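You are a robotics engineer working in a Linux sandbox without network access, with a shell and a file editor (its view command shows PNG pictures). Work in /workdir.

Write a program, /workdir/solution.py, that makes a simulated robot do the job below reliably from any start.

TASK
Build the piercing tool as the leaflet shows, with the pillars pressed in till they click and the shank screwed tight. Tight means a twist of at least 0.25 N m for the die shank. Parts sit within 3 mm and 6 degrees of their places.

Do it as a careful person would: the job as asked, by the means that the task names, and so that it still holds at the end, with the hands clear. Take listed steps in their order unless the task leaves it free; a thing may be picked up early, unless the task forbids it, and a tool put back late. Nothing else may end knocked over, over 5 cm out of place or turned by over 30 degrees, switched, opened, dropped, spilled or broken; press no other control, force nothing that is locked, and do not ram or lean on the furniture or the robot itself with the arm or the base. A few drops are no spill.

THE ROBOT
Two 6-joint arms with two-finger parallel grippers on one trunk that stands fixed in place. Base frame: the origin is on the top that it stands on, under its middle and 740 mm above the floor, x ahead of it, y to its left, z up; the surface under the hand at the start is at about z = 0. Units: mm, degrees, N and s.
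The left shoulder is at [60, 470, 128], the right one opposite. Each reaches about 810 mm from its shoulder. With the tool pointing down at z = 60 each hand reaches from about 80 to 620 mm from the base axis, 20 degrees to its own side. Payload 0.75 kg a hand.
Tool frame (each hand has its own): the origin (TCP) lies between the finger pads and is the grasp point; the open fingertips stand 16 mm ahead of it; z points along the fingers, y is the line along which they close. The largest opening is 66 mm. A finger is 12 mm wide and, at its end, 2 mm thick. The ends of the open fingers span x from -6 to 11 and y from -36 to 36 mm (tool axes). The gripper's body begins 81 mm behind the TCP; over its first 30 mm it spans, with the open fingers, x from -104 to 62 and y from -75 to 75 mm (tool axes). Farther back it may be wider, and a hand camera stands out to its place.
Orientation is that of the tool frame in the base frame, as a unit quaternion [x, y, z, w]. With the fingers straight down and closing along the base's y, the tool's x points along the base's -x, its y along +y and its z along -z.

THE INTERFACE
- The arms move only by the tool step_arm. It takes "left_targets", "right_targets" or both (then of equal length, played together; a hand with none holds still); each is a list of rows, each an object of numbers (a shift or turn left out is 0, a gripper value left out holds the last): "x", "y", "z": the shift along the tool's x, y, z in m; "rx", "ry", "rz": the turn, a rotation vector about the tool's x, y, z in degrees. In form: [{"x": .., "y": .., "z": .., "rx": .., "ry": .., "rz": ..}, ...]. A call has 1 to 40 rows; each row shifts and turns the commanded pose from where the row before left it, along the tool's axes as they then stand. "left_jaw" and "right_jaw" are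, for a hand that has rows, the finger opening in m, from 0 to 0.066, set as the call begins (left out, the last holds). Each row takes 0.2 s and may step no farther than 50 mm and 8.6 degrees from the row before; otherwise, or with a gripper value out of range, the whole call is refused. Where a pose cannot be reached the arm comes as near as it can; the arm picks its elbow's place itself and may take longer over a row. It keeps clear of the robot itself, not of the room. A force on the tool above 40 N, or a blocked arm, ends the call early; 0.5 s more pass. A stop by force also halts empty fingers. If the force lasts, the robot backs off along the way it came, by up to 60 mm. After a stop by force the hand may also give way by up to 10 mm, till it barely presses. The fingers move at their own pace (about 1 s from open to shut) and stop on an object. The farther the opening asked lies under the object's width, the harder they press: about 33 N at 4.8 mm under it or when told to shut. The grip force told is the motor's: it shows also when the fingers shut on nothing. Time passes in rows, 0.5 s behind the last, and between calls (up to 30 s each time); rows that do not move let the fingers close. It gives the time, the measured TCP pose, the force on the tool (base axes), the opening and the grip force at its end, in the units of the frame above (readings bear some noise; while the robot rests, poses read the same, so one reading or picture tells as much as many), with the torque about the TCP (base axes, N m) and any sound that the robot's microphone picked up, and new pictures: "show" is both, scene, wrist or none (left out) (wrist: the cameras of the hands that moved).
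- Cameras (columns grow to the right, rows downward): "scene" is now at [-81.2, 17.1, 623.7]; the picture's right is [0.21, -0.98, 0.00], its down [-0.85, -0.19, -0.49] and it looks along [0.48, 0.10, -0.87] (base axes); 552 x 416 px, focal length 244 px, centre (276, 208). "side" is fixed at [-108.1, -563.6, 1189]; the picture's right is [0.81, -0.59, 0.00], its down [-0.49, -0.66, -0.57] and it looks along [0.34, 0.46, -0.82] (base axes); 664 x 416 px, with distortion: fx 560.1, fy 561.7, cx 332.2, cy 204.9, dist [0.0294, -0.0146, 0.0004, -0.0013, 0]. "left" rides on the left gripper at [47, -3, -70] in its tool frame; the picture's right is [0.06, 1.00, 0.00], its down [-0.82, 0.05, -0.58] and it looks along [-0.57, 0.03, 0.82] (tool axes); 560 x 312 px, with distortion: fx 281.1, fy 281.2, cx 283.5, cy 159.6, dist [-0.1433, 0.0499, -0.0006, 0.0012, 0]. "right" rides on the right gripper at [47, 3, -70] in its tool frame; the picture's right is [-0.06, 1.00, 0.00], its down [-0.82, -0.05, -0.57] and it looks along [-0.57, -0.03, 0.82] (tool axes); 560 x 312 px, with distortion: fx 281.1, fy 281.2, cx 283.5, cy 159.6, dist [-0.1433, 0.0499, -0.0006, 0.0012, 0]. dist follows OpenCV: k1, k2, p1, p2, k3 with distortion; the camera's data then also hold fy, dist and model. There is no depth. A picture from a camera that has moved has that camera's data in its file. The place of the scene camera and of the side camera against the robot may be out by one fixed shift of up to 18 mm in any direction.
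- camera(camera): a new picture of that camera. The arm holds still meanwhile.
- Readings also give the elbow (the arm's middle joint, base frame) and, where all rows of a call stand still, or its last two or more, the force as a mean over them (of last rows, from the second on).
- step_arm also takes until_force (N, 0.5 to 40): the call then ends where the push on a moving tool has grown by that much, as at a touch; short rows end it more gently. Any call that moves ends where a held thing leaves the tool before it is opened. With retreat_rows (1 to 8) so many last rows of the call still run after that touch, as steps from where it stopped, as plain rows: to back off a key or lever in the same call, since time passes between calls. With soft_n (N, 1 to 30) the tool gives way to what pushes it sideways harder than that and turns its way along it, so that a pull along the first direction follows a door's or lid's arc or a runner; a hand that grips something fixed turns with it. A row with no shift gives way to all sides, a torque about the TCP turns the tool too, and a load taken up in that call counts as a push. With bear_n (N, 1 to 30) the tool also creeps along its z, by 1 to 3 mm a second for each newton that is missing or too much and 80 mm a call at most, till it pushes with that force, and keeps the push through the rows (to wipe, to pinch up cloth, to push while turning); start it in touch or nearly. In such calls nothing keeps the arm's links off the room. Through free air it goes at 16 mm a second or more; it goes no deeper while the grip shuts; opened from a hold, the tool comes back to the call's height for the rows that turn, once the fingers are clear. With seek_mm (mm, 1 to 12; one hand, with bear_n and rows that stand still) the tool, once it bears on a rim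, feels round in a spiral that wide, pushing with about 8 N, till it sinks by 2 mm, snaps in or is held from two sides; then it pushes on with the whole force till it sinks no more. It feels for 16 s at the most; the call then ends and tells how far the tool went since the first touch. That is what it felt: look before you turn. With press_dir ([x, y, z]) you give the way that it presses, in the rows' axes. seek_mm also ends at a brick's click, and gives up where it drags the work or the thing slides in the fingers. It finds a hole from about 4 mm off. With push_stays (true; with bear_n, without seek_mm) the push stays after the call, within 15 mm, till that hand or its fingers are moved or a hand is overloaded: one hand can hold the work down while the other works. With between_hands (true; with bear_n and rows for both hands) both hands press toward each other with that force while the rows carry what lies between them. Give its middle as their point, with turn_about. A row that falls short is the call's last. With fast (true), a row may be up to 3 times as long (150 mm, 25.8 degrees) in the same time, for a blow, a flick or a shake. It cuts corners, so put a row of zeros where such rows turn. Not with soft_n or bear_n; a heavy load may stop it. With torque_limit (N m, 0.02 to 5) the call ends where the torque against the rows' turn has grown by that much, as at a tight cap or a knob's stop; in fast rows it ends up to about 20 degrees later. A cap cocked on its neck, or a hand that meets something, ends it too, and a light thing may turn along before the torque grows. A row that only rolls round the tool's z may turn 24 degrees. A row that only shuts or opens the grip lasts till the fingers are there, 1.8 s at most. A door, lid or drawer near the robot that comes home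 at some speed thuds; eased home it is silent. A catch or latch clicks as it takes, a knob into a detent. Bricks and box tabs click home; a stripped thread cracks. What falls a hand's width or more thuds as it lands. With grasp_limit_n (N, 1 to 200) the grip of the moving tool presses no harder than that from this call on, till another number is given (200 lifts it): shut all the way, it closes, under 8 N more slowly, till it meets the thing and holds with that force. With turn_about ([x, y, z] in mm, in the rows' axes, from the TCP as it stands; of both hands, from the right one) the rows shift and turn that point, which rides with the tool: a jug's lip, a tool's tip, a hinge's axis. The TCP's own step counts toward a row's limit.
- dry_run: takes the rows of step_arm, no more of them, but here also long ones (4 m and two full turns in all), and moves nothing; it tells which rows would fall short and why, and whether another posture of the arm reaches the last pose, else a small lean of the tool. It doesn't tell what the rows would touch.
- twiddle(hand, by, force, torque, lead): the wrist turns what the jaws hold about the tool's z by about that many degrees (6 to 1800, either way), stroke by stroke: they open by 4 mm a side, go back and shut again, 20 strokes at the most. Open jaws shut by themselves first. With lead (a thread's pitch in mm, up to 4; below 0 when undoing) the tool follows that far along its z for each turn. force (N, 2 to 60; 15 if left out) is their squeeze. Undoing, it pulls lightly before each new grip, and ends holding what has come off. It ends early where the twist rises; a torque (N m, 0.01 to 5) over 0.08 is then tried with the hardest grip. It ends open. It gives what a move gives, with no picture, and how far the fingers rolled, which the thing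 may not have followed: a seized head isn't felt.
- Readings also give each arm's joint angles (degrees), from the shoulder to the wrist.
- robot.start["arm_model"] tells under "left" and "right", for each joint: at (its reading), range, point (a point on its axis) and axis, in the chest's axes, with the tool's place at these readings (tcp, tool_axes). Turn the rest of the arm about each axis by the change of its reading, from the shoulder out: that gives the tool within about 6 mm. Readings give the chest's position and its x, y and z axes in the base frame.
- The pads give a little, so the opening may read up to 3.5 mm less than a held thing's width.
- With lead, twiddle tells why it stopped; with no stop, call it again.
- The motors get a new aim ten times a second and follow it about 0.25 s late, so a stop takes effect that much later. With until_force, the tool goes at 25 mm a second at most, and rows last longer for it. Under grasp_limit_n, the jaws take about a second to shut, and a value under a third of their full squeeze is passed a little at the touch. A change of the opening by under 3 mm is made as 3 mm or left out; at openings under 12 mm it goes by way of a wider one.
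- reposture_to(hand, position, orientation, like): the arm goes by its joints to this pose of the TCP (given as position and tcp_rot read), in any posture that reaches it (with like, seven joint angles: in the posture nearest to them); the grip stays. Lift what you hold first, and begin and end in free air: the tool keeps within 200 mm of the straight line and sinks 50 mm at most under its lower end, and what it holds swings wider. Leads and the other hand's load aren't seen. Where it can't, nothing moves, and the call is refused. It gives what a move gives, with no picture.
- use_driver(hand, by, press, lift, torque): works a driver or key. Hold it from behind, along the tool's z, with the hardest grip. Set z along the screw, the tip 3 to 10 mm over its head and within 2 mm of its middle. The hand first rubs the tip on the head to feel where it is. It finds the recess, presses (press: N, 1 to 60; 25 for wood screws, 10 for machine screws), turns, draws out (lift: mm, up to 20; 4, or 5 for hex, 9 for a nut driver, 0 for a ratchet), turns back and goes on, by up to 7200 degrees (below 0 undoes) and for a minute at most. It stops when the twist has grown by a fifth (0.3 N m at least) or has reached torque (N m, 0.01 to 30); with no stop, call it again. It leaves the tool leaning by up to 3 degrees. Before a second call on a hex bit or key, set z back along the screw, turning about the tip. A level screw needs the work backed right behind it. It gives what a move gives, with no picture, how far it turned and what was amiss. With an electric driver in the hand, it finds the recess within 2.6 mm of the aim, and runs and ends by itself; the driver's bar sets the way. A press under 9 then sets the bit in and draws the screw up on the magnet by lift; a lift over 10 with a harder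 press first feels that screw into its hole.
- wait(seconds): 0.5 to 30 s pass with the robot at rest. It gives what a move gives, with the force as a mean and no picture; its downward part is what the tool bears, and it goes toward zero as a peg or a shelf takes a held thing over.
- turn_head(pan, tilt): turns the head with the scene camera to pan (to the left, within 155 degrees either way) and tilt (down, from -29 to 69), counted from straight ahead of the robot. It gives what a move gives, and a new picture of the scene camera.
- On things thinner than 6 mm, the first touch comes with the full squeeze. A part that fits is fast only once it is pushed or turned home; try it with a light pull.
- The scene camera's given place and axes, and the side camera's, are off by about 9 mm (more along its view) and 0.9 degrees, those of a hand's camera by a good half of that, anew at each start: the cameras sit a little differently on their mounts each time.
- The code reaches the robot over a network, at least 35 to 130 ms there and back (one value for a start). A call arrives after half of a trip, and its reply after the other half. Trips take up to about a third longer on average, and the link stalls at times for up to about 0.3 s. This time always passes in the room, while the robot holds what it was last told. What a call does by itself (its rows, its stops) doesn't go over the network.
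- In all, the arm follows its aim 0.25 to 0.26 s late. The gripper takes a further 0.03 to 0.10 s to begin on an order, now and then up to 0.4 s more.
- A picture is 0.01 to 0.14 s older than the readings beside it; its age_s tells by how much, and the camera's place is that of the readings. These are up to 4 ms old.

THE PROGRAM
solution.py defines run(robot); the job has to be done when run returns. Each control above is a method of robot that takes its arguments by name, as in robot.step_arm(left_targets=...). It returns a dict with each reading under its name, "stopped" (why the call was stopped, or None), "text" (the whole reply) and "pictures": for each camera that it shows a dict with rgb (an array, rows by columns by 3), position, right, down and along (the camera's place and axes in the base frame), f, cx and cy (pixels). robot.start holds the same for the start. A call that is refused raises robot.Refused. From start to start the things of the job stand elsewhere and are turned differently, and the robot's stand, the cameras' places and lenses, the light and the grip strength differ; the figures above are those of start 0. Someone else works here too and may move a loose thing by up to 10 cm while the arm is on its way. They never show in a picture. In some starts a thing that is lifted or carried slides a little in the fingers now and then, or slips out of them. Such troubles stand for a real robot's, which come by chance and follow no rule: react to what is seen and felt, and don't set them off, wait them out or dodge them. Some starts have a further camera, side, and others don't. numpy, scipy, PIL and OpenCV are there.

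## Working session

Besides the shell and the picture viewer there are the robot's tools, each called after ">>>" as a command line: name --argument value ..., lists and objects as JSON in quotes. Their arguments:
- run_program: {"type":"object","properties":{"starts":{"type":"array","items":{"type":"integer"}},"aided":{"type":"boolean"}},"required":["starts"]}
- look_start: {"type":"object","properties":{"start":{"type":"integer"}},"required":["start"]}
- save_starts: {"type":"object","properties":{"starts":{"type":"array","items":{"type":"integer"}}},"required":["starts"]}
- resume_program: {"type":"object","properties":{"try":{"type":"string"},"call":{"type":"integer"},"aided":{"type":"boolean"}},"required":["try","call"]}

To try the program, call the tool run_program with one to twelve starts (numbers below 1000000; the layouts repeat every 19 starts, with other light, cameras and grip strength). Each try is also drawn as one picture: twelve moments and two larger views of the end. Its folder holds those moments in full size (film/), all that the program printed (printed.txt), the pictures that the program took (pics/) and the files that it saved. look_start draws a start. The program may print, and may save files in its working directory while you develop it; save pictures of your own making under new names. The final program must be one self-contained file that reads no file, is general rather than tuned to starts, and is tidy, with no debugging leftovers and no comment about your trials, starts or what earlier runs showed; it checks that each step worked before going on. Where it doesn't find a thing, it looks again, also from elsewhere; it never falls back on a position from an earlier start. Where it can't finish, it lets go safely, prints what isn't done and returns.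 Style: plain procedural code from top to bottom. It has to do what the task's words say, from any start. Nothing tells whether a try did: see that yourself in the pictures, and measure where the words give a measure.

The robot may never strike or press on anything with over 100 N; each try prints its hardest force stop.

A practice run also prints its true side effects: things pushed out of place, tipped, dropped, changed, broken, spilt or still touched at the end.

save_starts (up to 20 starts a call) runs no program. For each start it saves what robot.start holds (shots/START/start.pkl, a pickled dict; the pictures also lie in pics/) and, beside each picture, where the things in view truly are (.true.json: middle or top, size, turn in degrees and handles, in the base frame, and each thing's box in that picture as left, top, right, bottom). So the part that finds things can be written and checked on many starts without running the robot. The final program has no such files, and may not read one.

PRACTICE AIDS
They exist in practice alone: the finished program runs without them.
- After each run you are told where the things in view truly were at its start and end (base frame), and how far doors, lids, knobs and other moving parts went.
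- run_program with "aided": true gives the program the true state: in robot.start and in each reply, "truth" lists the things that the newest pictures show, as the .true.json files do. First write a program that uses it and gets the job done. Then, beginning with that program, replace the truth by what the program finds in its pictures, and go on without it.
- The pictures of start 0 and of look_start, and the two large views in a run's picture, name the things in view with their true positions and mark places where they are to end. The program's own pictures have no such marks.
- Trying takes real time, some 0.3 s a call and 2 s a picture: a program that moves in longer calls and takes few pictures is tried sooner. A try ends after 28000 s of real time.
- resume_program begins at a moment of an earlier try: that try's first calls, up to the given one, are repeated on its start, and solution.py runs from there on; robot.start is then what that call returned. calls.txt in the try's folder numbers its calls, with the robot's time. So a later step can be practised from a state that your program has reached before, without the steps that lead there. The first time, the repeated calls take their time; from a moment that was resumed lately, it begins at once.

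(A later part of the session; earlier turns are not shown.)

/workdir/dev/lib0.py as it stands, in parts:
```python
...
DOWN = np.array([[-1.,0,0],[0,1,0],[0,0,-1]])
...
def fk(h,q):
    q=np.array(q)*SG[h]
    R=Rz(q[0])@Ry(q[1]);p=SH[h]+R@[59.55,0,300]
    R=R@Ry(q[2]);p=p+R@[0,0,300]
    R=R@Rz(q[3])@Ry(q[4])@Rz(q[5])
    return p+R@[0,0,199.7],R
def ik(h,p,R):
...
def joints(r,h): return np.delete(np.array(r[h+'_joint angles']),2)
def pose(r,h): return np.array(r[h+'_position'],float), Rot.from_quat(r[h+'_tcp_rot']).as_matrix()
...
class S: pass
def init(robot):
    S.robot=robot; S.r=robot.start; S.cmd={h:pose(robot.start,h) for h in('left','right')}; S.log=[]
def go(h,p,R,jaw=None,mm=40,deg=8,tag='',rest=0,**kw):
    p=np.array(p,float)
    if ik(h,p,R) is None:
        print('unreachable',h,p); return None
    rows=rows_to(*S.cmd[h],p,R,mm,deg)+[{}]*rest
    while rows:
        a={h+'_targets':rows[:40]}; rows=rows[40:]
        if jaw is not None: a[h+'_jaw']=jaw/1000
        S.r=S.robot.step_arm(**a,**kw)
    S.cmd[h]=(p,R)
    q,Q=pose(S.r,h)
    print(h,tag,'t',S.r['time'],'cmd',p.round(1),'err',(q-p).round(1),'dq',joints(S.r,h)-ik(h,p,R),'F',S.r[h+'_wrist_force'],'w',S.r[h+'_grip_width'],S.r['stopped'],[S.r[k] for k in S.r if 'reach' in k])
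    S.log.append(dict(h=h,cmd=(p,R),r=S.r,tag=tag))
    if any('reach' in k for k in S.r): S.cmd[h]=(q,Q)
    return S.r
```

View /workdir/v/a.png

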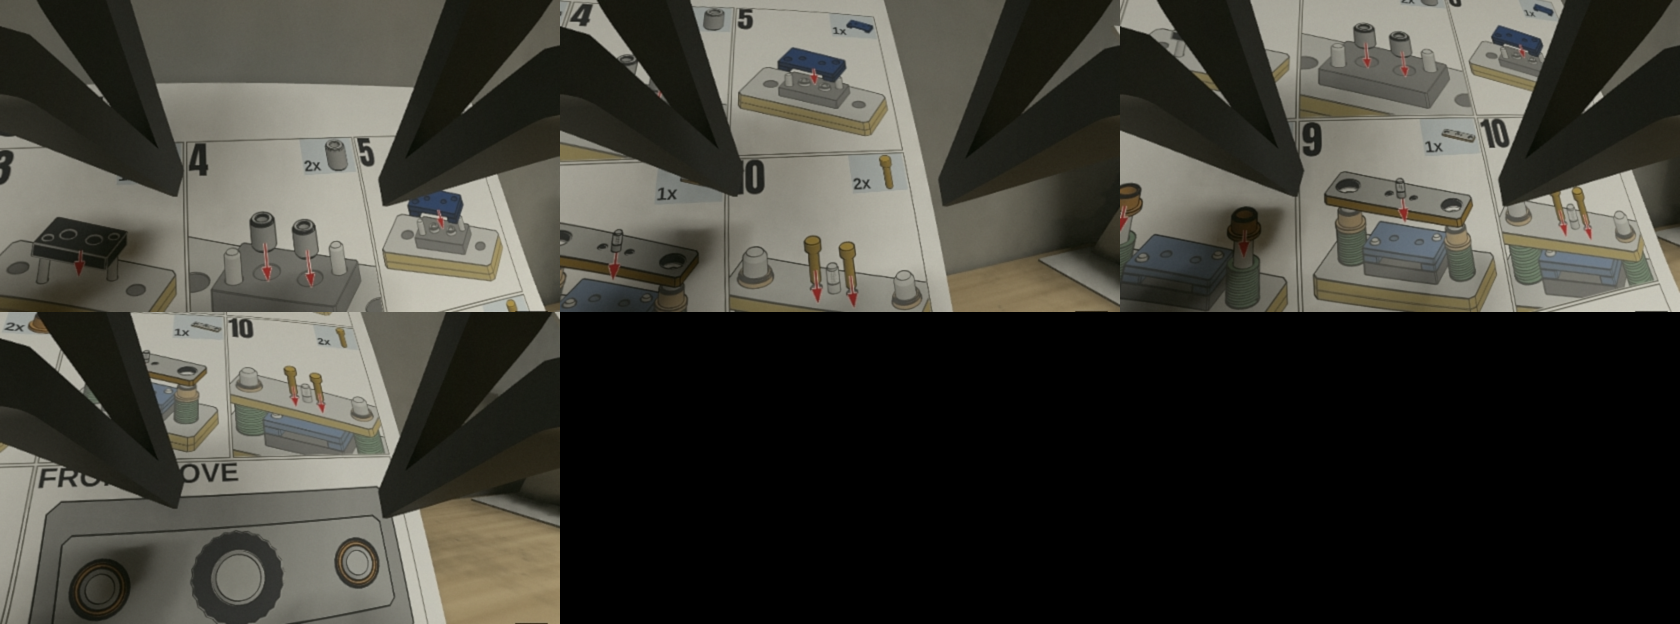

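View /workdir/v/b.png

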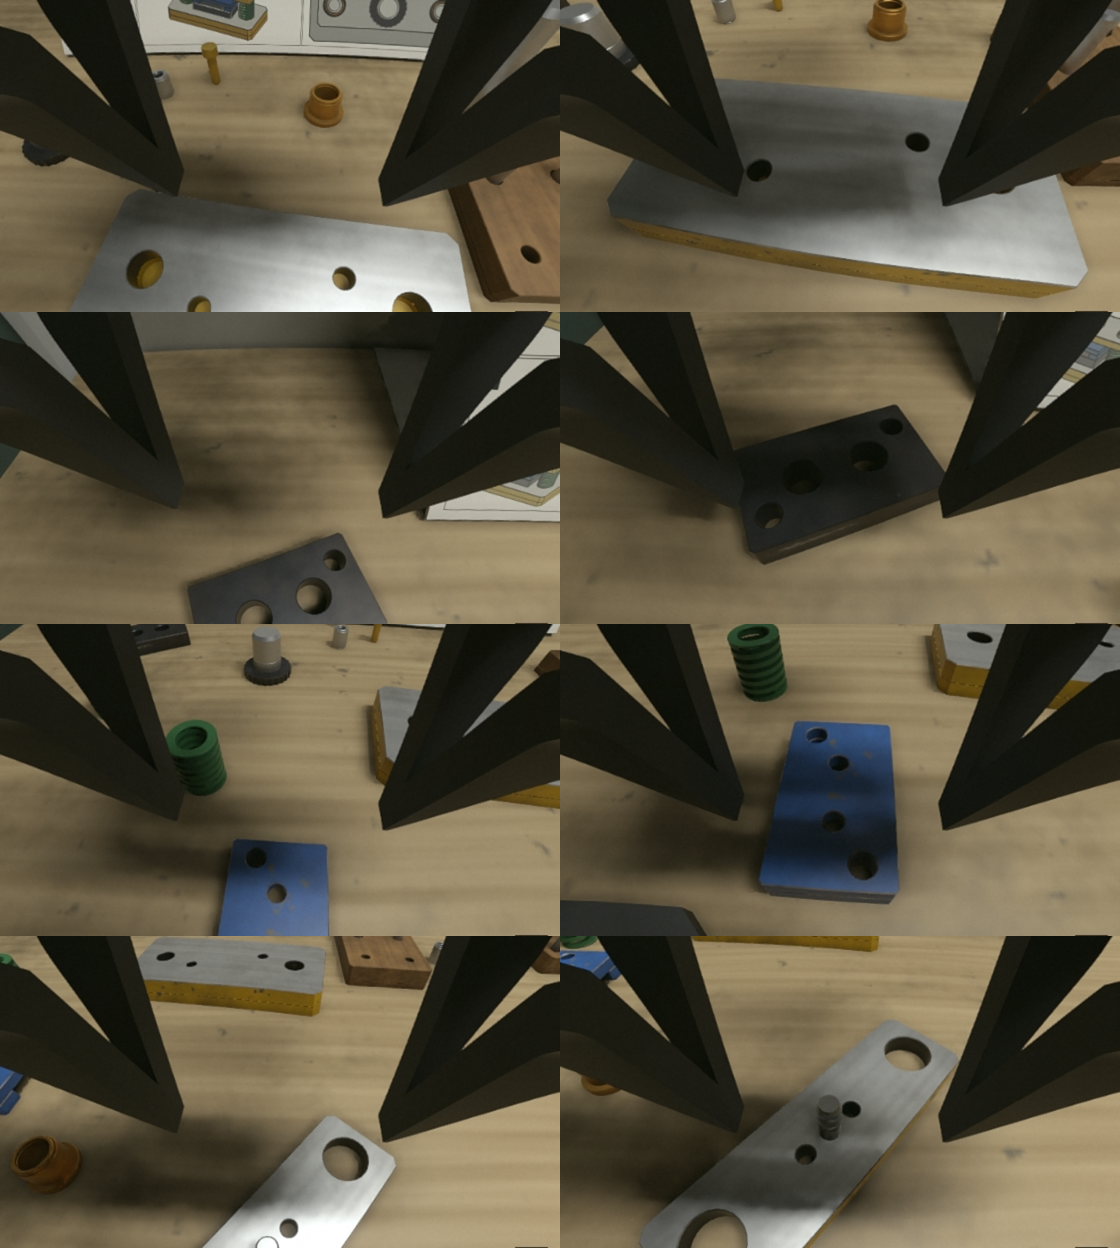

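View /workdir/v/c.png

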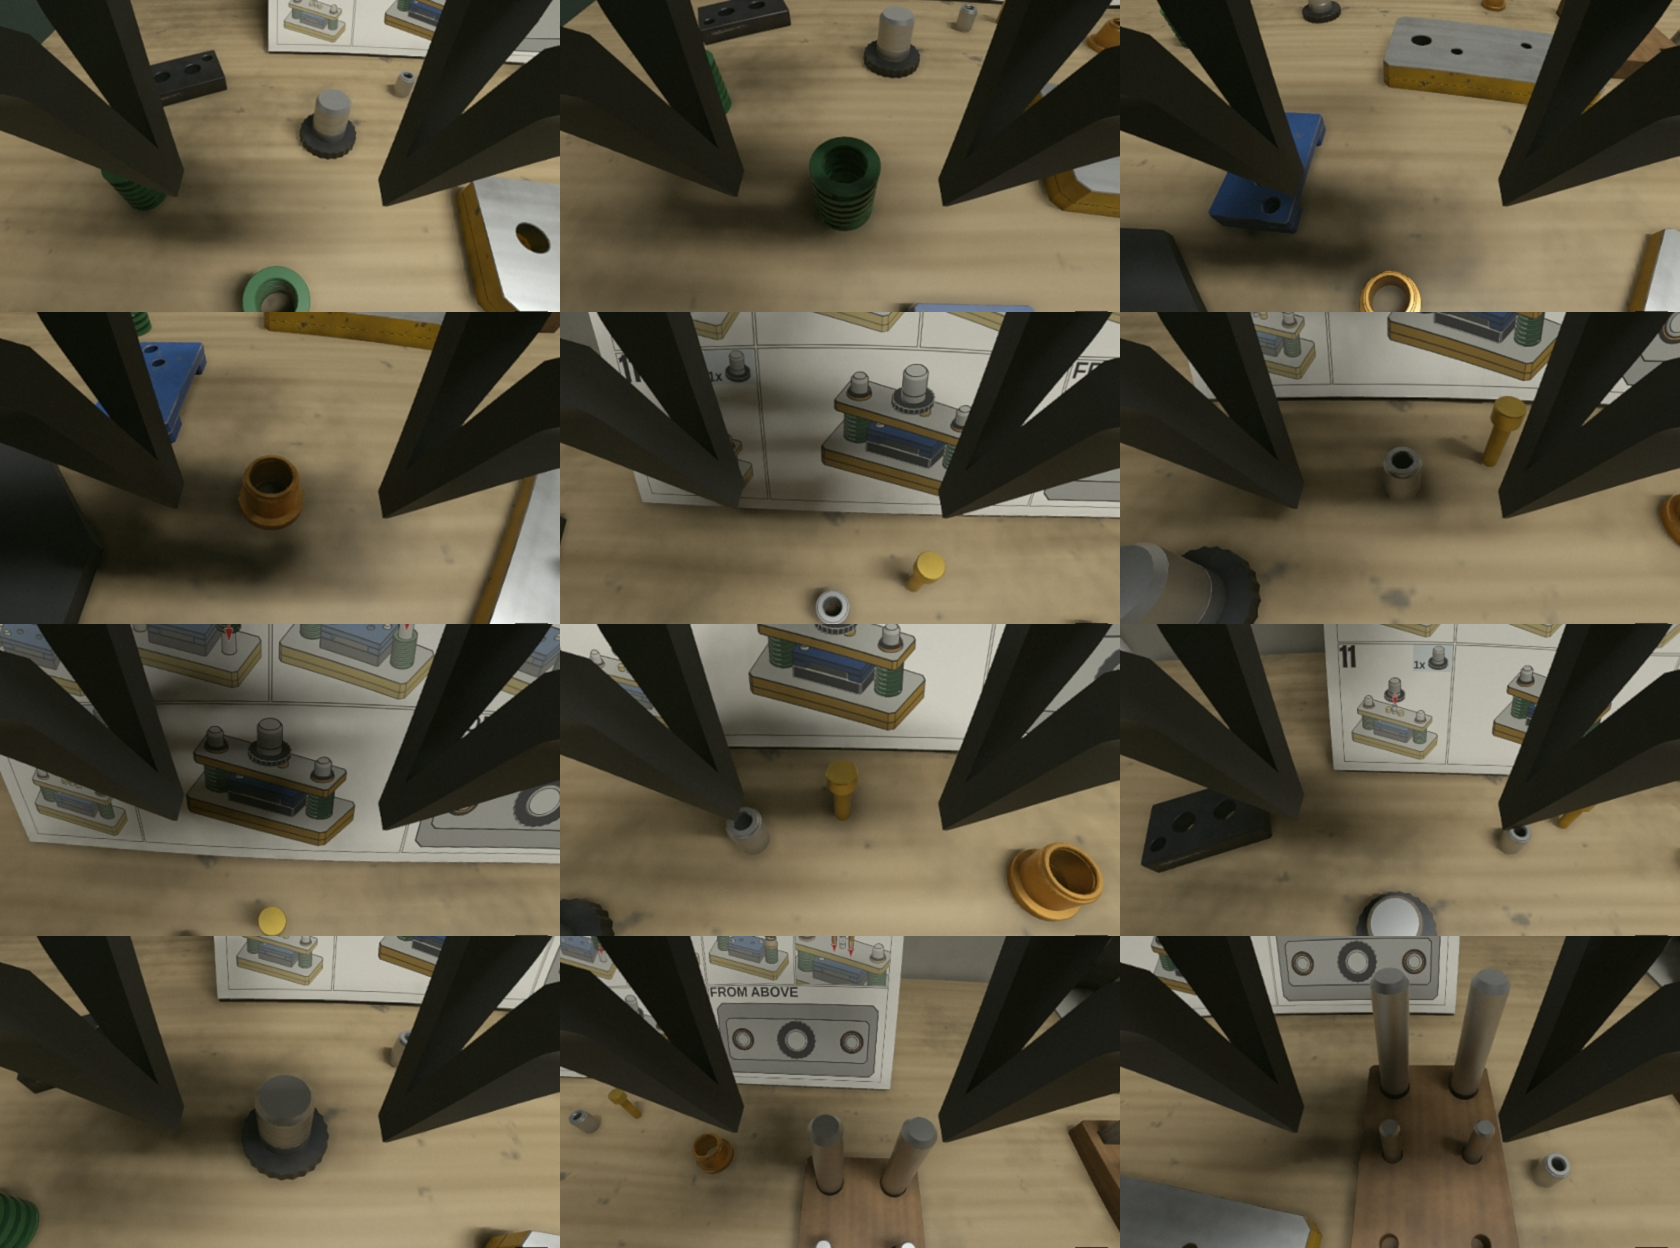

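```bash
cd /workdir; cat dev/lib0.py > solution.py; cat >> solution.py <<'EOF'
def rep(h,p,R):
    S.r=S.robot.reposture_to(hand=h,position=[float(v) for v in p],orientation=Rot.from_matrix(R).as_quat().tolist())
    S.cmd[h]=(np.array(p,float),R)
    print('REP',S.r['text'])
    S.log.append(dict(h=h,cmd=S.cmd[h],r=S.r,tag='rep'))
def run(robot):
    init(robot)
    rng=np.random.default_rng(0)
    for h,sg in (('left',1),('right',-1)):
        rep(h,[330,sg*300,220],DOWN)
        for c in ([330,300,220],[350,30,180],[200,330,160],[450,250,200],[200,50,170]):
            c=np.array(c)*[1,sg,1]
            go(h,c,DOWN,tag='big')
            S.r=robot.wait(seconds=1); S.log.append(dict(h=h,cmd=S.cmd[h],r=S.r,tag='wait'))
            q0=ik(h,c,DOWN)
            for k in range(10):
                q=q0+rng.choice([-1,1],6)*rng.uniform(0.2,1,6)*[1,3,3,2,2,2]
                go(h,*fk(h,q),tag='rand',rest=3)
            go(h,c,DOWN,tag='big')
            if c[0]==350:
                for s in (1,-1):
                    for k in range(16):
                        q=ik(h,*S.cmd[h])+s*np.array([.1,.25,.25,.1,.1,.1])
                        go(h,*fk(h,q),tag='ramp',rest=0)
        go(h,[330,sg*400,250],DOWN)
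    pickle.dump(S.log,open('log.pkl','wb'))
EOF
```

```text
(no output)
```

>>> run_program --starts '[0,3]'

```text
start 0: the program ran to its end; ended at 238 s after 198 calls; force stops 0; side effects: none; picture: runs/006_start0/film.png
truly, at the start (base frame, mm): die shoe middle [358.0, 71.0, 12.0], turned -94.0 degrees; die block middle [142.0, 210.0, 8.0], turned -36.0 degrees; stripper bridge middle [462.0, 282.0, 9.0], turned -111.0 degrees; punch plate middle [204.0, -118.0, 17.0], turned 91.0 degrees; dowel pin middle [354.0, -63.0, 31.0], turned -93.0 degrees; die button middle [375.0, 265.0, 11.0], turned -149.0 degrees; die spring middle [250.0, 112.0, 20.0], turned -110.0 degrees; pillar bush middle [469.0, -263.0, 12.0], turned 47.0 degrees; piercing punch middle [259.0, -99.0, 19.0], turned 97.0 degrees; dowel pin middle [352.0, -109.0, 31.0], turned -93.0 degrees; die button middle [402.0, -205.0, 11.0], turned -166.0 degrees; die spring middle [238.0, 202.0, 20.0], turned 84.0 degrees; pillar bush middle [483.0, 6.0, 12.0], turned 105.0 degrees; piercing punch middle [499.0, 104.0, 19.0], turned -38.0 degrees; die shank middle [228.0, 466.0, 21.0], turned -21.0 degrees; guide pillar middle [402.0, -65.0, 56.0], turned -93.0 degrees
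truly, at the end (base frame, mm): die shoe middle [358.0, 71.0, 12.0], turned -94.0 degrees; die block middle [142.0, 210.0, 8.0], turned -36.0 degrees; stripper bridge middle [462.0, 282.0, 9.0], turned -111.0 degrees; punch plate middle [204.0, -118.0, 17.0], turned 91.0 degrees; dowel pin middle [354.0, -63.0, 31.0], turned -93.0 degrees; die button middle [375.0, 265.0, 11.0], turned -149.0 degrees; die spring middle [250.0, 112.0, 20.0], turned -110.0 degrees; pillar bush middle [469.0, -263.0, 12.0], turned 47.0 degrees; piercing punch middle [259.0, -99.0, 19.0], turned 97.0 degrees; dowel pin middle [352.0, -109.0, 31.0], turned -93.0 degrees; die button middle [402.0, -205.0, 11.0], turned -166.0 degrees; die spring middle [238.0, 202.0, 20.0], turned 84.0 degrees; pillar bush middle [483.0, 6.0, 12.0], turned 105.0 degrees; piercing punch middle [499.0, 104.0, 19.0], turned -38.0 degrees; die shank middle [228.0, 466.0, 21.0], turned -21.0 degrees; guide pillar middle [402.0, -65.0, 56.0], turned -93.0 degrees
 -252.9  198.4] err [-0.5 -1.5 -4.9] dq [-0.02  0.36  0.41 -0.33  0.13 -0.12] F [1.1, 0.5, 1.0] w 66.1 None []
right rand t 213.1 cmd [ 444.8 -248.   219.8] err [  0.1  -1.2 -15.7] dq [-0.08  1.37  0.95 -0.12 -0.21  0.36] F [3.4, 1.8, -0.7] w 66.1 None []
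right rand t 214.4 cmd [ 438.  -256.7  200.5] err [-0.8  2.1 -8.5] dq [ 0.37  1.04  0.14 -0.2   0.06 -0.1 ] F [2.4, 1.2, 0.1] w 66.1 None []
right rand t 215.8 cmd [ 449.8 -246.5  201.8] err [-2.7 -3.1 -7.9] dq [-0.23  0.35  1.13  0.12  0.14  0.33] F [-2.7, -2.0, -1.2] w 66.1 None []
right big t 216.5 cmd [ 450. -250.  200.] err [-1.1  2.5 -8.2] dq [ 0.37  1.13 -0.18  0.    0.55  0.47] F [2.5, 1.9, 1.4] w 66.1 None []
right big t 218.9 cmd [200. -50. 170.] err [-0.8 -4.  -9. ] dq [-0.07  0.43  1.09  0.1  -0.12 -0.47] F [-1.0, -2.2, -1.0] w 66.1 None []
right rand t 221.8 cmd [204.3 -53.8 188.8] err [ -2.5  -1.  -18.4] dq [ 0.15  1.92  0.69  0.35  0.29 -0.37] F [-0.1, 0.2, -2.0] w 66.1 None []
right rand t 223.1 cmd [204.5 -38.4 161. ] err [-2.7 -2.8 -7.7] dq [ 0.24  0.56  0.64 -0.04  0.29  0.24] F [-0.8, -3.6, -1.1] w 66.1 None []
right rand t 224.5 cmd [212.  -44.4 164.7] err [ -2.9   1.3 -13.6] dq [ 0.35  1.69  0.07  0.09  0.01 -0.09] F [0.2, 1.5, -0.6] w 66.1 None []
right rand t 225.8 cmd [209.6 -48.1 161.9] err [ -0.7  -1.9 -10.5] dq [ 0.02  0.91  0.7   0.03 -0.1  -0.06] F [-0.6, -2.0, -1.6] w 66.1 None []
right rand t 227.2 cmd [199.3 -55.4 154. ] err [ -1.7   1.5 -12. ] dq [ 0.31  1.82 -0.31 -0.13  0.4   0.61] F [0.0, 2.9, 0.3] w 66.1 None []
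right rand t 228.5 cmd [189.9 -47.7 185.1] err [  0.4  -1.8 -15. ] dq [-0.17  1.74  0.29  0.1   0.58 -0.47] F [0.0, -0.9, -1.6] w 66.1 None []
right rand t 230.1 cmd [184.  -60.9 144.9] err [ 1.6 -1.4 -2.3] dq [-0.23  0.15  0.17 -0.03  0.05 -0.25] F [0.5, -0.5, 0.0] w 66.1 None []
right rand t 231.6 cmd [188.7 -50.8 180.7] err [ -0.4  -2.7 -16.1] dq [-0.18  1.7   0.61  0.3   0.42  0.37] F [0.0, 1.3, -0.9] w 66.1 None []
right rand t 233.2 cmd [187.2 -63.3 142.7] err [-0.4  0.2 -2.3] dq [ 0.12  0.29  0.06 -0.09 -0.07 -0.27] F [0.0, -0.4, 0.6] w 66.1 None []
right rand t 234.7 cmd [198.3 -52.8 195.8] err [ -1.3  -1.5 -16.4] dq [ 0.11  1.78  0.62 -0.04  0.45  0.27] F [0.7, 1.5, -1.0] w 66.1 None []
right big t 235.5 cmd [200. -50. 170.] err [-2.3  0.6 -2.8] dq [ 0.23  0.33 -0.01  0.1   0.08 -0.47] F [0.4, 0.0, 1.1] w 66.1 None []
right  t 238.2 cmd [ 330. -400.  250.] err [-2.3  0.9 -9.1] dq [ 0.37  0.69  1.07 -0.1  -0.06  0.47] F [0.0, 0.9, -2.0] w 66.1 None []

start 3: the program ran to its end; ended at 248 s after 198 calls; force stops 0; side effects: none; picture: runs/006_start3/film.png
truly, at the start (base frame, mm): die shoe middle [330.0, 207.0, 12.0], turned -98.0 degrees; die block middle [502.0, 522.0, 8.0], turned -68.0 degrees; stripper bridge middle [211.0, 371.0, 9.0], turned 177.0 degrees; punch plate middle [92.0, 159.0, 17.0], turned 139.0 degrees; dowel pin middle [395.0, 70.0, 31.0], turned -91.0 degrees; die button middle [388.0, -27.0, 11.0], turned 58.0 degrees; die spring middle [306.0, 422.0, 20.0], turned 160.0 degrees; pillar bush middle [469.0, 171.0, 12.0], turned 89.0 degrees; piercing punch middle [320.0, -31.0, 19.0], turned 158.0 degrees; dowel pin middle [395.0, 24.0, 31.0], turned -91.0 degrees; die button middle [491.0, 306.0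, 11.0], turned 103.0 degrees; die spring middle [382.0, 520.0, 20.0], turned 169.0 degrees; pillar bush middle [131.0, 291.0, 12.0], turned 172.0 degrees; piercing punch middle [506.0, 263.0, 19.0], turned 58.0 degrees; die shank middle [435.0, 384.0, 21.0], turned 86.0 degrees; guide pillar middle [443.0, 70.0, 56.0], turned -91.0 degrees
truly, at the end (base frame, mm): die shoe middle [330.0, 207.0, 12.0], turned -98.0 degrees; die block middle [502.0, 522.0, 8.0], turned -68.0 degrees; stripper bridge middle [211.0, 371.0, 9.0], turned 177.0 degrees; punch plate middle [92.0, 159.0, 17.0], turned 139.0 degrees; dowel pin middle [395.0, 70.0, 31.0], turned -91.0 degrees; die button middle [388.0, -27.0, 11.0], turned 58.0 degrees; die spring middle [306.0, 422.0, 20.0], turned 160.0 degrees; pillar bush middle [469.0, 171.0, 12.0], turned 89.0 degrees; piercing punch middle [320.0, -31.0, 19.0], turned 158.0 degrees; dowel pin middle [395.0, 24.0, 31.0], turned -91.0 degrees; die button middle [491.0, 306.0, 11.0], turned 103.0 degrees; die spring middle [382.0, 520.0, 20.0], turned 169.0 degrees; pillar bush middle [131.0, 291.0, 12.0], turned 172.0 degrees; piercing punch middle [506.0, 263.0, 19.0], turned 58.0 degrees; die shank middle [435.0, 384.0, 21.0], turned 86.0 degrees; guide pillar middle [443.0, 70.0, 56.0], turned -91.0 degrees
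198.4] err [ 0.2 -1.8 -7.1] dq [-0.12  0.66  0.21 -0.13  0.13 -0.32] F [-0.7, -0.4, -0.1] w 66.1 None []
right rand t 222.2 cmd [ 444.8 -248.   219.8] err [  0.8  -0.4 -15.8] dq [-0.08  1.47  0.85 -0.12 -0.21  0.26] F [1.8, 1.4, 0.1] w 66.1 None []
right rand t 223.6 cmd [ 438.  -256.7  200.5] err [ -0.4   1.4 -11.3] dq [ 0.37  1.14  0.54 -0.4  -0.24 -0.3 ] F [1.9, 1.5, 0.2] w 66.1 None []
right rand t 225.0 cmd [ 449.8 -246.5  201.8] err [-3.2 -2.8 -8.4] dq [-0.13  0.25  1.23  0.12  0.04  0.03] F [-3.5, -2.5, -1.8] w 66.1 None []
right big t 225.8 cmd [ 450. -250.  200.] err [-0.5  2.3 -9.1] dq [ 0.37  1.03  0.12 -0.3   0.05  0.27] F [1.8, 1.3, 1.6] w 66.1 None []
right big t 228.2 cmd [200. -50. 170.] err [-2.6 -3.1 -8.5] dq [ 0.23  0.43  1.09 -0.2  -0.12 -0.27] F [-1.3, -3.7, -1.7] w 66.1 None []
right rand t 231.2 cmd [204.3 -53.8 188.8] err [ -4.2  -0.7 -18.7] dq [ 0.35  1.72  1.09  0.35 -0.21 -0.37] F [0.2, -0.2, -1.5] w 66.1 None []
right rand t 232.6 cmd [204.5 -38.4 161. ] err [-3.5 -3.9 -7.7] dq [ 0.44  0.36  1.04 -0.34  0.29  0.64] F [-1.1, -3.4, -1.4] w 66.1 None []
right rand t 234.0 cmd [212.  -44.4 164.7] err [ -2.9   0.8 -14. ] dq [ 0.35  1.69  0.27  0.09  0.11 -0.19] F [1.7, 3.1, 0.7] w 66.1 None []
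right rand t 235.4 cmd [209.6 -48.1 161.9] err [ -1.2  -3.2 -11.2] dq [ 0.02  0.81  0.9  -0.07  0.    0.04] F [-0.8, -2.4, -0.6] w 66.1 None []
right rand t 236.8 cmd [199.3 -55.4 154. ] err [ -1.8   0.3 -12.9] dq [ 0.31  1.72 -0.01 -0.13  0.3   0.41] F [1.4, 4.3, 1.3] w 66.1 None []
right rand t 238.2 cmd [189.9 -47.7 185.1] err [ -0.5  -1.7 -17.6] dq [ 0.03  1.74  0.79 -0.1   0.08  0.03] F [0.2, -0.4, -1.8] w 66.1 None []
right rand t 239.7 cmd [184.  -60.9 144.9] err [ 0.6 -0.2 -2.1] dq [-0.03  0.35 -0.13 -0.13  0.15 -0.25] F [0.0, 0.5, 0.8] w 66.1 None []
right rand t 241.3 cmd [188.7 -50.8 180.7] err [ -0.4  -1.5 -15.5] dq [ 0.02  1.7   0.51 -0.1   0.22  0.77] F [-0.3, 0.8, -1.1] w 66.1 None []
right rand t 242.9 cmd [187.2 -63.3 142.7] err [-2.6  0.1 -3.1] dq [ 0.32  0.29  0.26 -0.09 -0.17 -0.17] F [-1.0, -0.4, 0.9] w 66.1 None []
right rand t 244.5 cmd [198.3 -52.8 195.8] err [ -3.4  -1.1 -17.2] dq [ 0.31  1.58  1.02  0.16 -0.05  0.37] F [0.6, 0.0, -1.8] w 66.1 None []
right big t 245.3 cmd [200. -50. 170.] err [-3.1  0.2 -3.8] dq [ 0.53  0.33  0.19 -0.3   0.08 -0.17] F [-0.1, -0.3, 0.9] w 66.1 None []
right  t 247.9 cmd [ 330. -400.  250.] err [-2.2 -1.  -8.5] dq [ 0.07  0.39  1.27 -0.2  -0.16  0.17] F [-0.5, -0.4, -2.4] w 66.1 None []
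```

```bash
cd /workdir; head -24 runs/006_start0/printed.txt | cut -c1-200; cat > dev/plot.py <<'EOF'
import numpy as np, cv2
def plot(series,w=520,h=260,title=''):
    im=np.full((h,w,3),255,np.uint8)
    X=np.concatenate([np.asarray(s[0],float) for s in series]);Y=np.concatenate([np.asarray(s[1],float) for s in series])
    x0,x1,y0,y1=X.min(),X.max()+1e-9,Y.min(),Y.max()+1e-9
    f=lambda x,y:(int(45+(x-x0)/(x1-x0)*(w-55)),int(h-20-(y-y0)/(y1-y0)*(h-40)))
    cols=[(200,0,0),(0,0,220),(0,150,0),(0,160,220),(160,0,160),(0,0,0),(150,150,0)]
    for t in np.linspace(0,1,5):
        y=y0+t*(y1-y0);cv2.line(im,f(x0,y),f(x1,y),(225,225,225));cv2.putText(im,'%.3g'%y,(0,f(x0,y)[1]),0,0.35,(0,0,0))
        x=x0+t*(x1-x0);cv2.line(im,f(x,y0),f(x,y1),(225,225,225));cv2.putText(im,'%.3g'%x,(f(x,y0)[0]-15,h-4),0,0.35,(0,0,0))
    for k,s in enumerate(series):
        pts=[f(x,y) for x,y in zip(s[0],s[1])]
        for p in pts: cv2.circle(im,p,2,cols[k%7],-1)
        if len(s)>2: cv2.polylines(im,[np.array(pts)],False,cols[k%7])
    cv2.putText(im,title,(50,13),0,0.45,(0,0,0))
    return im
def grid(ims,n):
    ims=list(ims)
    while len(ims)%n: ims.append(ims[0]*0)
    return np.vstack([np.hstack(ims[i:i+n]) for i in range(0,len(ims),n)])
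EOF
cd dev; python3 -c "
from lib0 import *
from plot import *
ims=[]
L=pickle.load(open('../runs/006_start0/log.pkl','rb'))
for h in ('left','right'):
    l=[x for x in L if x['h']==h and x['tag']=='ramp']
    qc=np.array([ik(h,*x['cmd']) for x in l]);q=np.array([joints(x['r'],h) for x in l])
    for j in range(6): ims.append(plot([(qc[:,j],q[:,j],1)],w=280,h=230,title=h+str(j)))
for h in ('left','right'):
    l=[x for x in L if x['h']==h]
    qc=np.array([ik(h,*x['cmd']) for x in l]);q=np.array([joints(x['r'],h) for x in l])
    mv=np.diff(q,axis=0);dq=(q-qc)[1:]
    for j in range(6): ims.append(plot([(np.clip(mv[:,j],-3,3),dq[:,j])],w=280,h=230,title=h+str(j)+' dq vs move'))
cv2.imwrite('../v/a.png',grid(ims,6))
"
```

```text
REP time: 1.4
left_position: [330.8, 298.5, 213.2]
left_tcp_rot: [0.0, 1.0, 0.007, -0.01]
left_wrist_force: [2.6, -1.9, 1.7]
left_moment: [0.04, 0.01, 0.05]
left_grip_width: 66.1
left_finger_force: 0.1
left_joint angles: [32.4, -6.3, 0.0, 100.1, 0.0, 87.5, 32.3]
left_elbow: [82.1, 456.0, 432.8]
right_position: [365.5, -199.5, 214.7]
right_tcp_rot: [-0.004, 1.0, -0.007, -0.009]
right_wrist_force: [-1.5, -1.2, -0.5]
right_moment: [0.01, 0.0, 0.0]
right_grip_width: 66.1
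right_finger_force: 0.0
right_joint angles: [41.5, 10.4, 0.0, 79.2, 0.1, 91.7, 41.1]
right_elbow: [145.0, -395.1, 412.0]
chest position: [0.2, 0.0, 127.9]
chest axes: [[1.0, 0.0, 0.0], [0.0, 1.0, 0.0], [0.0, 0.0, 1.0]]
head pan, tilt: [12.2, 60.9]
left big t 2.2 cmd [330. 300. 220.] err [ 0.5 -1.3 -7.2] dq [0.2  1.2  0.12 0.   0.09 0.1 ] F [2.6, -2.1, 0.8] w 66.1 None []
left rand t 5.1 cmd [330.1 304.2 191.5] err [ 0.3 -0.8 -1.5] dq [-0.01  0.44 -0.27  0.27  0.25  0.07] F [0.4, -1.2, 1.7] w 66.1 None []
left rand t 6.5 cmd [329.  291.9 228.5] err [  0.7   2.3 -11.4] dq [-0.38  1.32  0.77  0.02  0.01 -0.03] F [2.2, 0.0, -0.5] w 66.1 None []
left rand t 7.8 cmd [339.4 301.8 244.3] err [-0.9 -1.2 -9.5] dq [ 0.3   1.21  0.47 -0.02  0.3   0.3 ] F [1.8, -1.2, -0.6] w 66.1 None []
```

View /workdir/v/a.png

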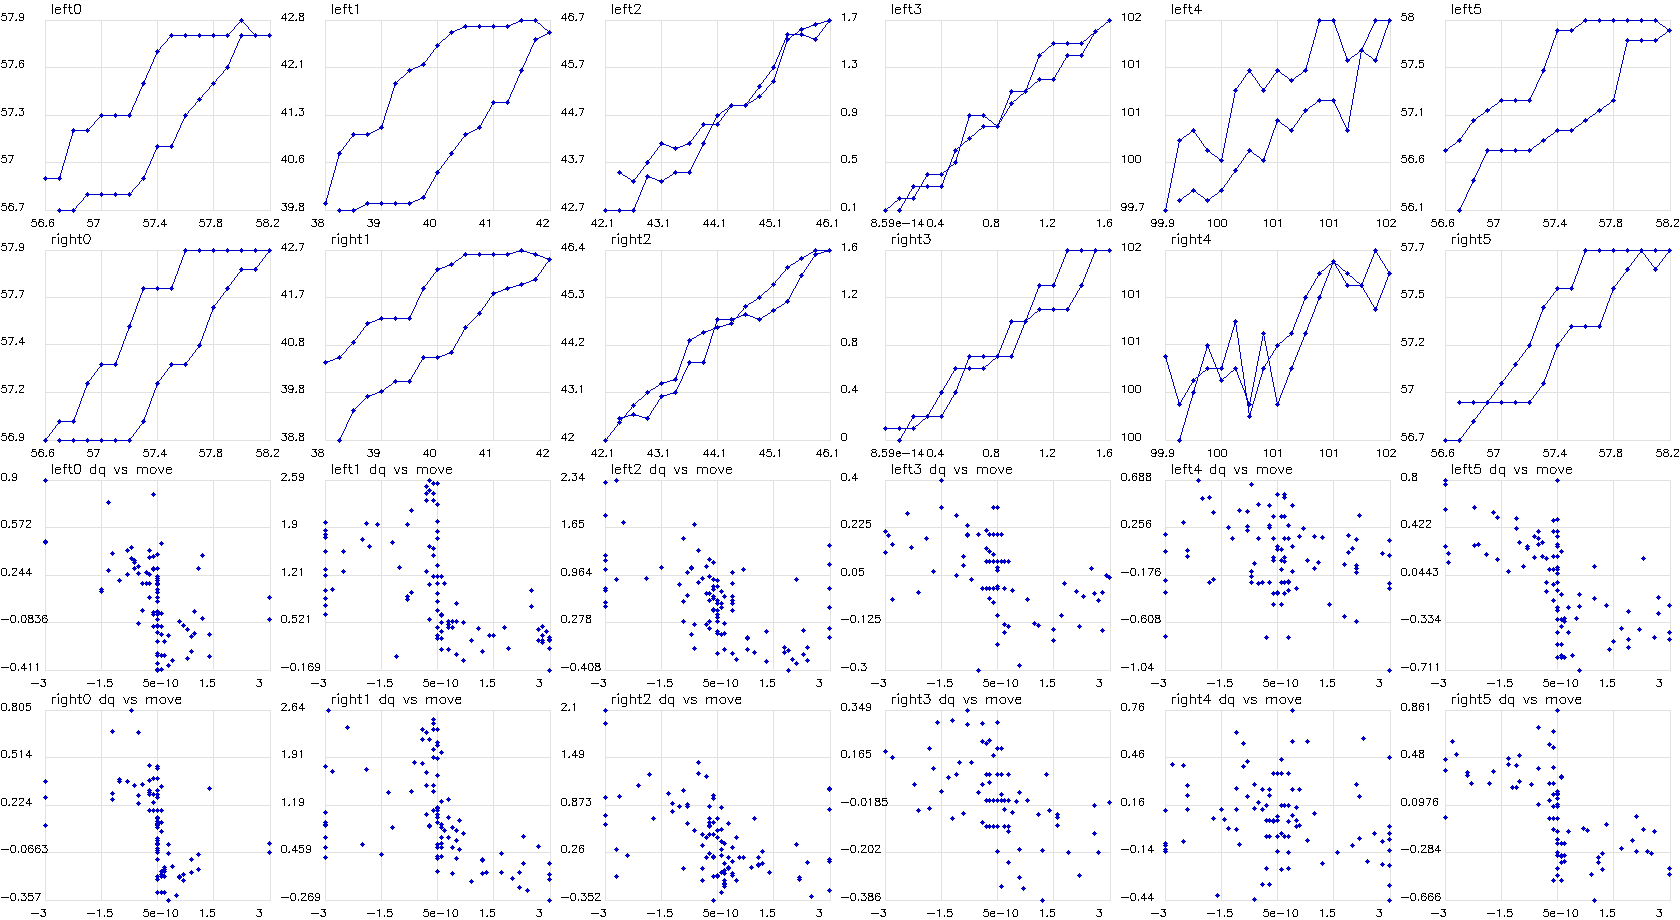

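```bash
cd /workdir/dev; python3 -c "
from lib0 import *
L=pickle.load(open('../runs/006_start0/log.pkl','rb'))
for h in ('left',):
    l=[x for x in L if x['h']==h and x['tag']=='ramp']
    for x in l: print(x['r']['time'],x['cmd'][0],np.array(x['r'][h+'_position']),joints(x['r'],h)-ik(h,*x['cmd']), x['r'][h+'_wrist_force'])
for i,x in enumerate(L):
    if x['tag']=='wait': print(np.array(x['r'][x['h']+'_position'])-L[i-1]['r'][x['h']+'_position'],joints(x['r'],x['h'])-joints(L[i-1]['r'],x['h']))
"
```

```text
38.4 [348.52  29.96 176.42] [347.6  31.1 155.9] [-0.01  1.59  1.15 -0.   -0.24 -0.61] [-0.9, 0.8, -1.9]
39.2 [347.02  29.94 172.85] [347.   30.3 156.7] [-0.11  1.34  0.7   0.1  -0.24 -0.41] [0.1, 0.5, 0.5]
40.0 [345.51  29.95 169.3 ] [346.6  30.7 154.1] [-0.11  1.19  0.85 -0.   -0.44 -0.21] [2.7, -4.2, 0.4]
40.7 [343.98  29.99 165.77] [345.7  31.9 152.9] [-0.21  0.94  1.   -0.1  -0.44 -0.31] [-0.5, 0.6, -0.4]
41.5 [342.45  30.06 162.25] [344.6  32.  152.5] [-0.31  0.69  0.65  0.1  -0.34 -0.41] [1.5, -0.9, 0.8]
42.3 [340.9   30.15 158.74] [343.4  32.1 152.1] [-0.41  0.44  0.5   0.1  -0.24 -0.51] [1.1, -1.0, 1.6]
43.1 [339.33  30.26 155.25] [342.1  32.4 149.6] [-0.41  0.29  0.65  0.1  -0.44 -0.51] [2.4, -1.0, 0.7]
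43.8 [337.76  30.4  151.78] [339.4  32.2 145.4] [-0.31  0.44  0.4  -0.   -0.14 -0.51] [-0.4, 2.0, -0.2]
44.6 [336.17  30.57 148.32] [338.8  32.6 141. ] [-0.41  0.49  0.55  0.1  -0.34 -0.61] [-0.2, 1.6, -0.2]
45.3 [334.57  30.76 144.89] [337.1  32.2 138.2] [-0.31  0.54  0.3   0.1  -0.24 -0.61] [0.9, -0.6, 1.4]
46.1 [332.96  30.98 141.46] [335.2  32.7 135.7] [-0.31  0.39  0.45  0.1  -0.24 -0.61] [-0.1, -0.4, 2.1]
46.8 [331.34  31.22 138.06] [333.7  33.6 130.6] [-0.31  0.54  0.6  -0.   -0.34 -0.61] [2.2, -1.2, 1.4]
47.6 [329.71  31.49 134.67] [331.4  33.8 126.8] [-0.31  0.29  1.05  0.1  -0.74 -0.11] [1.4, -1.6, 0.3]
48.3 [328.06  31.79 131.3 ] [328.9  34.9 122.9] [-0.21  0.54  0.8  -0.   -0.04 -0.21] [-0.7, 1.9, -0.4]
49.1 [326.41  32.11 127.95] [327.7  35.3 118.7] [-0.31  0.79  0.45  0.1   0.16 -0.31] [-0.5, 1.6, -0.2]
49.8 [324.74  32.45 124.61] [326.3  36.  115.6] [-0.41  0.64  0.6   0.1   0.06 -0.31] [-2.3, 4.6, -1.5]
50.6 [326.41  32.11 127.95] [327.4  34.4 114.9] [-0.31  1.09  0.75  0.1  -0.24 -0.11] [0.1, 1.0, -0.6]
51.3 [328.06  31.79 131.3 ] [327.6  34.7 115.3] [-0.11  1.34  0.9   0.1  -0.04 -0.01] [-0.7, 0.7, -1.3]
52.1 [329.71  31.49 134.67] [328.1  34.3 116.4] [-0.11  1.49  0.95  0.2  -0.04  0.09] [-1.5, 0.8, -1.0]
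52.8 [331.34  31.22 138.06] [329.1  32.6 121.3] [-0.01  1.74  0.3   0.3   0.46  0.19] [-1.8, 1.7, -0.9]
53.6 [332.96  30.98 141.46] [329.8  31.7 122.8] [0.09 1.99 0.25 0.3  0.56 0.29] [-1.7, 1.6, -1.8]
54.3 [334.57  30.76 144.89] [332.1  30.5 123.6] [0.19 2.24 0.3  0.1  0.16 0.39] [1.8, -3.0, 0.4]
55.1 [336.17  30.57 148.32] [332.9  30.6 124.6] [0.29 2.39 0.55 0.2  0.16 0.39] [0.2, -2.3, -1.8]
55.8 [337.76  30.4  151.78] [334.1  30.9 127.3] [ 0.29  2.44  0.6  -0.    0.36  0.49] [0.3, 0.5, -1.1]
56.8 [339.33  30.26 155.25] [336.7  30.1 132.1] [0.19 2.39 0.25 0.2  0.26 0.19] [1.6, -3.6, -0.8]
57.5 [340.9   30.15 158.74] [338.8  29.9 136.5] [ 0.09  2.54 -0.1   0.3   0.56 -0.01] [-0.4, 0.8, -1.6]
58.3 [342.45  30.06 162.25] [340.3  29.4 138.3] [ 0.19  2.59  0.15 -0.    0.46  0.09] [-0.3, -0.6, -1.3]
59.0 [343.98  29.99 165.77] [342.1  27.8 144.7] [ 0.29  2.14  0.2  -0.   -0.14  0.19] [2.7, -5.7, 0.8]
59.8 [345.51  29.95 169.3 ] [342.5  28.7 145.4] [0.29 2.29 0.55 0.1  0.06 0.19] [0.8, -0.9, -1.1]
60.6 [347.02  29.94 172.85] [344.1  28.6 149.4] [ 0.39  2.54  0.1  -0.    0.36  0.19] [0.3, -1.3, -1.1]
61.5 [348.52  29.96 176.42] [346.   29.1 151.9] [0.19 2.49 0.35 0.1  0.36 0.09] [1.1, -2.1, -1.3]
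62.3 [350.  30. 180.] [348.1  28.  159.6] [ 0.29  1.94  0.6   0.1  -0.24  0.09] [3.0, -4.9, -0.6]
[ 0.1 -0.2 -0.2] [ 0.   0.   0.   0.  -0.1  0. ]
[ 0.7 -1.2  0.5] [ 0.   0.3 -0.6  0.   0.3  0.1]
[-0.9  0.7 -0.5] [-0.1 -0.2  0.2  0.   0.   0. ]
[ 1.4 -0.7  0.1] [-0.1  0.3 -0.5  0.   0.2  0. ]
[ 0.2 -0.4  0.3] [ 0.   0.1 -0.2 -0.1  0.1  0.1]
[-0.1 -0.2 -0.1] [0.  0.  0.1 0.  0.  0. ]
[1.  1.7 0.6] [ 0.   0.7 -1.2  0.   0.5  0.1]
[-0.6 -0.9 -0.2] [ 0.  -0.2  0.3  0.   0.  -0.1]
[1.2 0.6 0.5] [ 0.   0.4 -0.5  0.   0.1 -0.1]
[0.1 0.7 0.1] [ 0.   0.1 -0.1  0.   0.1  0.1]
```

```bash
cd /workdir; sed -i "s/^    print(h,tag,'t'/    log(h,tag,'t'/" dev/lib0.py; cat >> dev/lib0.py <<'EOF'
def log(*a):
    with open('log.txt','a') as f: print(*a,file=f)
def rep(h,p,R):
    S.r=S.robot.reposture_to(hand=h,position=[float(v) for v in p],orientation=Rot.from_matrix(R).as_quat().tolist())
    S.cmd[h]=(np.array(p,float),R)
    S.log.append(dict(h=h,cmd=S.cmd[h],r=S.r,tag='rep'))
def wait(h,s=0.5,tag='wait'):
    S.r=S.robot.wait(seconds=s); S.log.append(dict(h=h,cmd=S.cmd[h],r=S.r,tag=tag))
    q,Q=pose(S.r,h)
    log(h,tag,'t',S.r['time'],'err',(q-S.cmd[h][0]).round(1),'dq',joints(S.r,h)-ik(h,*S.cmd[h]),'F',S.r[h+'_wrist_force'],S.r[h+'_moment'])
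EOF
cat dev/lib0.py > solution.py; cat >> solution.py <<'EOF'
def run(robot):
    init(robot)
    rng=np.random.default_rng(0)
    h='left'
    rep(h,[330,300,220],DOWN)
    go(h,[350,80,180],DOWN)
    for i in range(6): wait(h)
    for i in range(4): go(h,[350,80,180],DOWN,tag='zero',rest=2)
    for i in range(4): go(h,[350,80,180-i*.01],DOWN,tag='tiny',rest=2)
    go(h,[350,80,150],DOWN,mm=5)
    for i in range(4): wait(h)
    for s in (1,-1):
        for k in range(14):
            q=ik(h,*S.cmd[h])+s*np.array([.1,.25,.2,.1,.1,.1])
            go(h,*fk(h,q),tag='ramp',rest=4)
    for i in range(3): wait(h)
    pickle.dump(S.log,open('log.pkl','wb'))
EOF
```

```text
(no output)
```

>>> run_program --starts '[0]'

```text
start 0: the program ran to its end; ended at 71 s after 52 calls; force stops 0; side effects: none; picture: runs/007_start0/film.png
truly, at the start (base frame, mm): die shoe middle [358.0, 71.0, 12.0], turned -94.0 degrees; die block middle [142.0, 210.0, 8.0], turned -36.0 degrees; stripper bridge middle [462.0, 282.0, 9.0], turned -111.0 degrees; punch plate middle [204.0, -118.0, 17.0], turned 91.0 degrees; dowel pin middle [354.0, -63.0, 31.0], turned -93.0 degrees; die button middle [375.0, 265.0, 11.0], turned -149.0 degrees; die spring middle [250.0, 112.0, 20.0], turned -110.0 degrees; pillar bush middle [469.0, -263.0, 12.0], turned 47.0 degrees; piercing punch middle [259.0, -99.0, 19.0], turned 97.0 degrees; dowel pin middle [352.0, -109.0, 31.0], turned -93.0 degrees; die button middle [402.0, -205.0, 11.0], turned -166.0 degrees; die spring middle [238.0, 202.0, 20.0], turned 84.0 degrees; pillar bush middle [483.0, 6.0, 12.0], turned 105.0 degrees; piercing punch middle [499.0, 104.0, 19.0], turned -38.0 degrees; die shank middle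 [228.0, 466.0, 21.0], turned -21.0 degrees; guide pillar middle [402.0, -65.0, 56.0], turned -93.0 degrees
truly, at the end (base frame, mm): die shoe middle [358.0, 71.0, 12.0], turned -94.0 degrees; die block middle [142.0, 210.0, 8.0], turned -36.0 degrees; stripper bridge middle [462.0, 282.0, 9.0], turned -111.0 degrees; punch plate middle [204.0, -118.0, 17.0], turned 91.0 degrees; dowel pin middle [354.0, -63.0, 31.0], turned -93.0 degrees; die button middle [375.0, 265.0, 11.0], turned -149.0 degrees; die spring middle [250.0, 112.0, 20.0], turned -110.0 degrees; pillar bush middle [469.0, -263.0, 12.0], turned 47.0 degrees; piercing punch middle [259.0, -99.0, 19.0], turned 97.0 degrees; dowel pin middle [352.0, -109.0, 31.0], turned -93.0 degrees; die button middle [402.0, -205.0, 11.0], turned -166.0 degrees; die spring middle [238.0, 202.0, 20.0], turned 84.0 degrees; pillar bush middle [483.0, 6.0, 12.0], turned 105.0 degrees; piercing punch middle [499.0, 104.0, 19.0], turned -38.0 degrees; die shank middle [228.0, 466.0, 21.0], turned -21.0 degrees; guide pillar middle [402.0, -65.0, 56.0], turned -93.0 degrees
```

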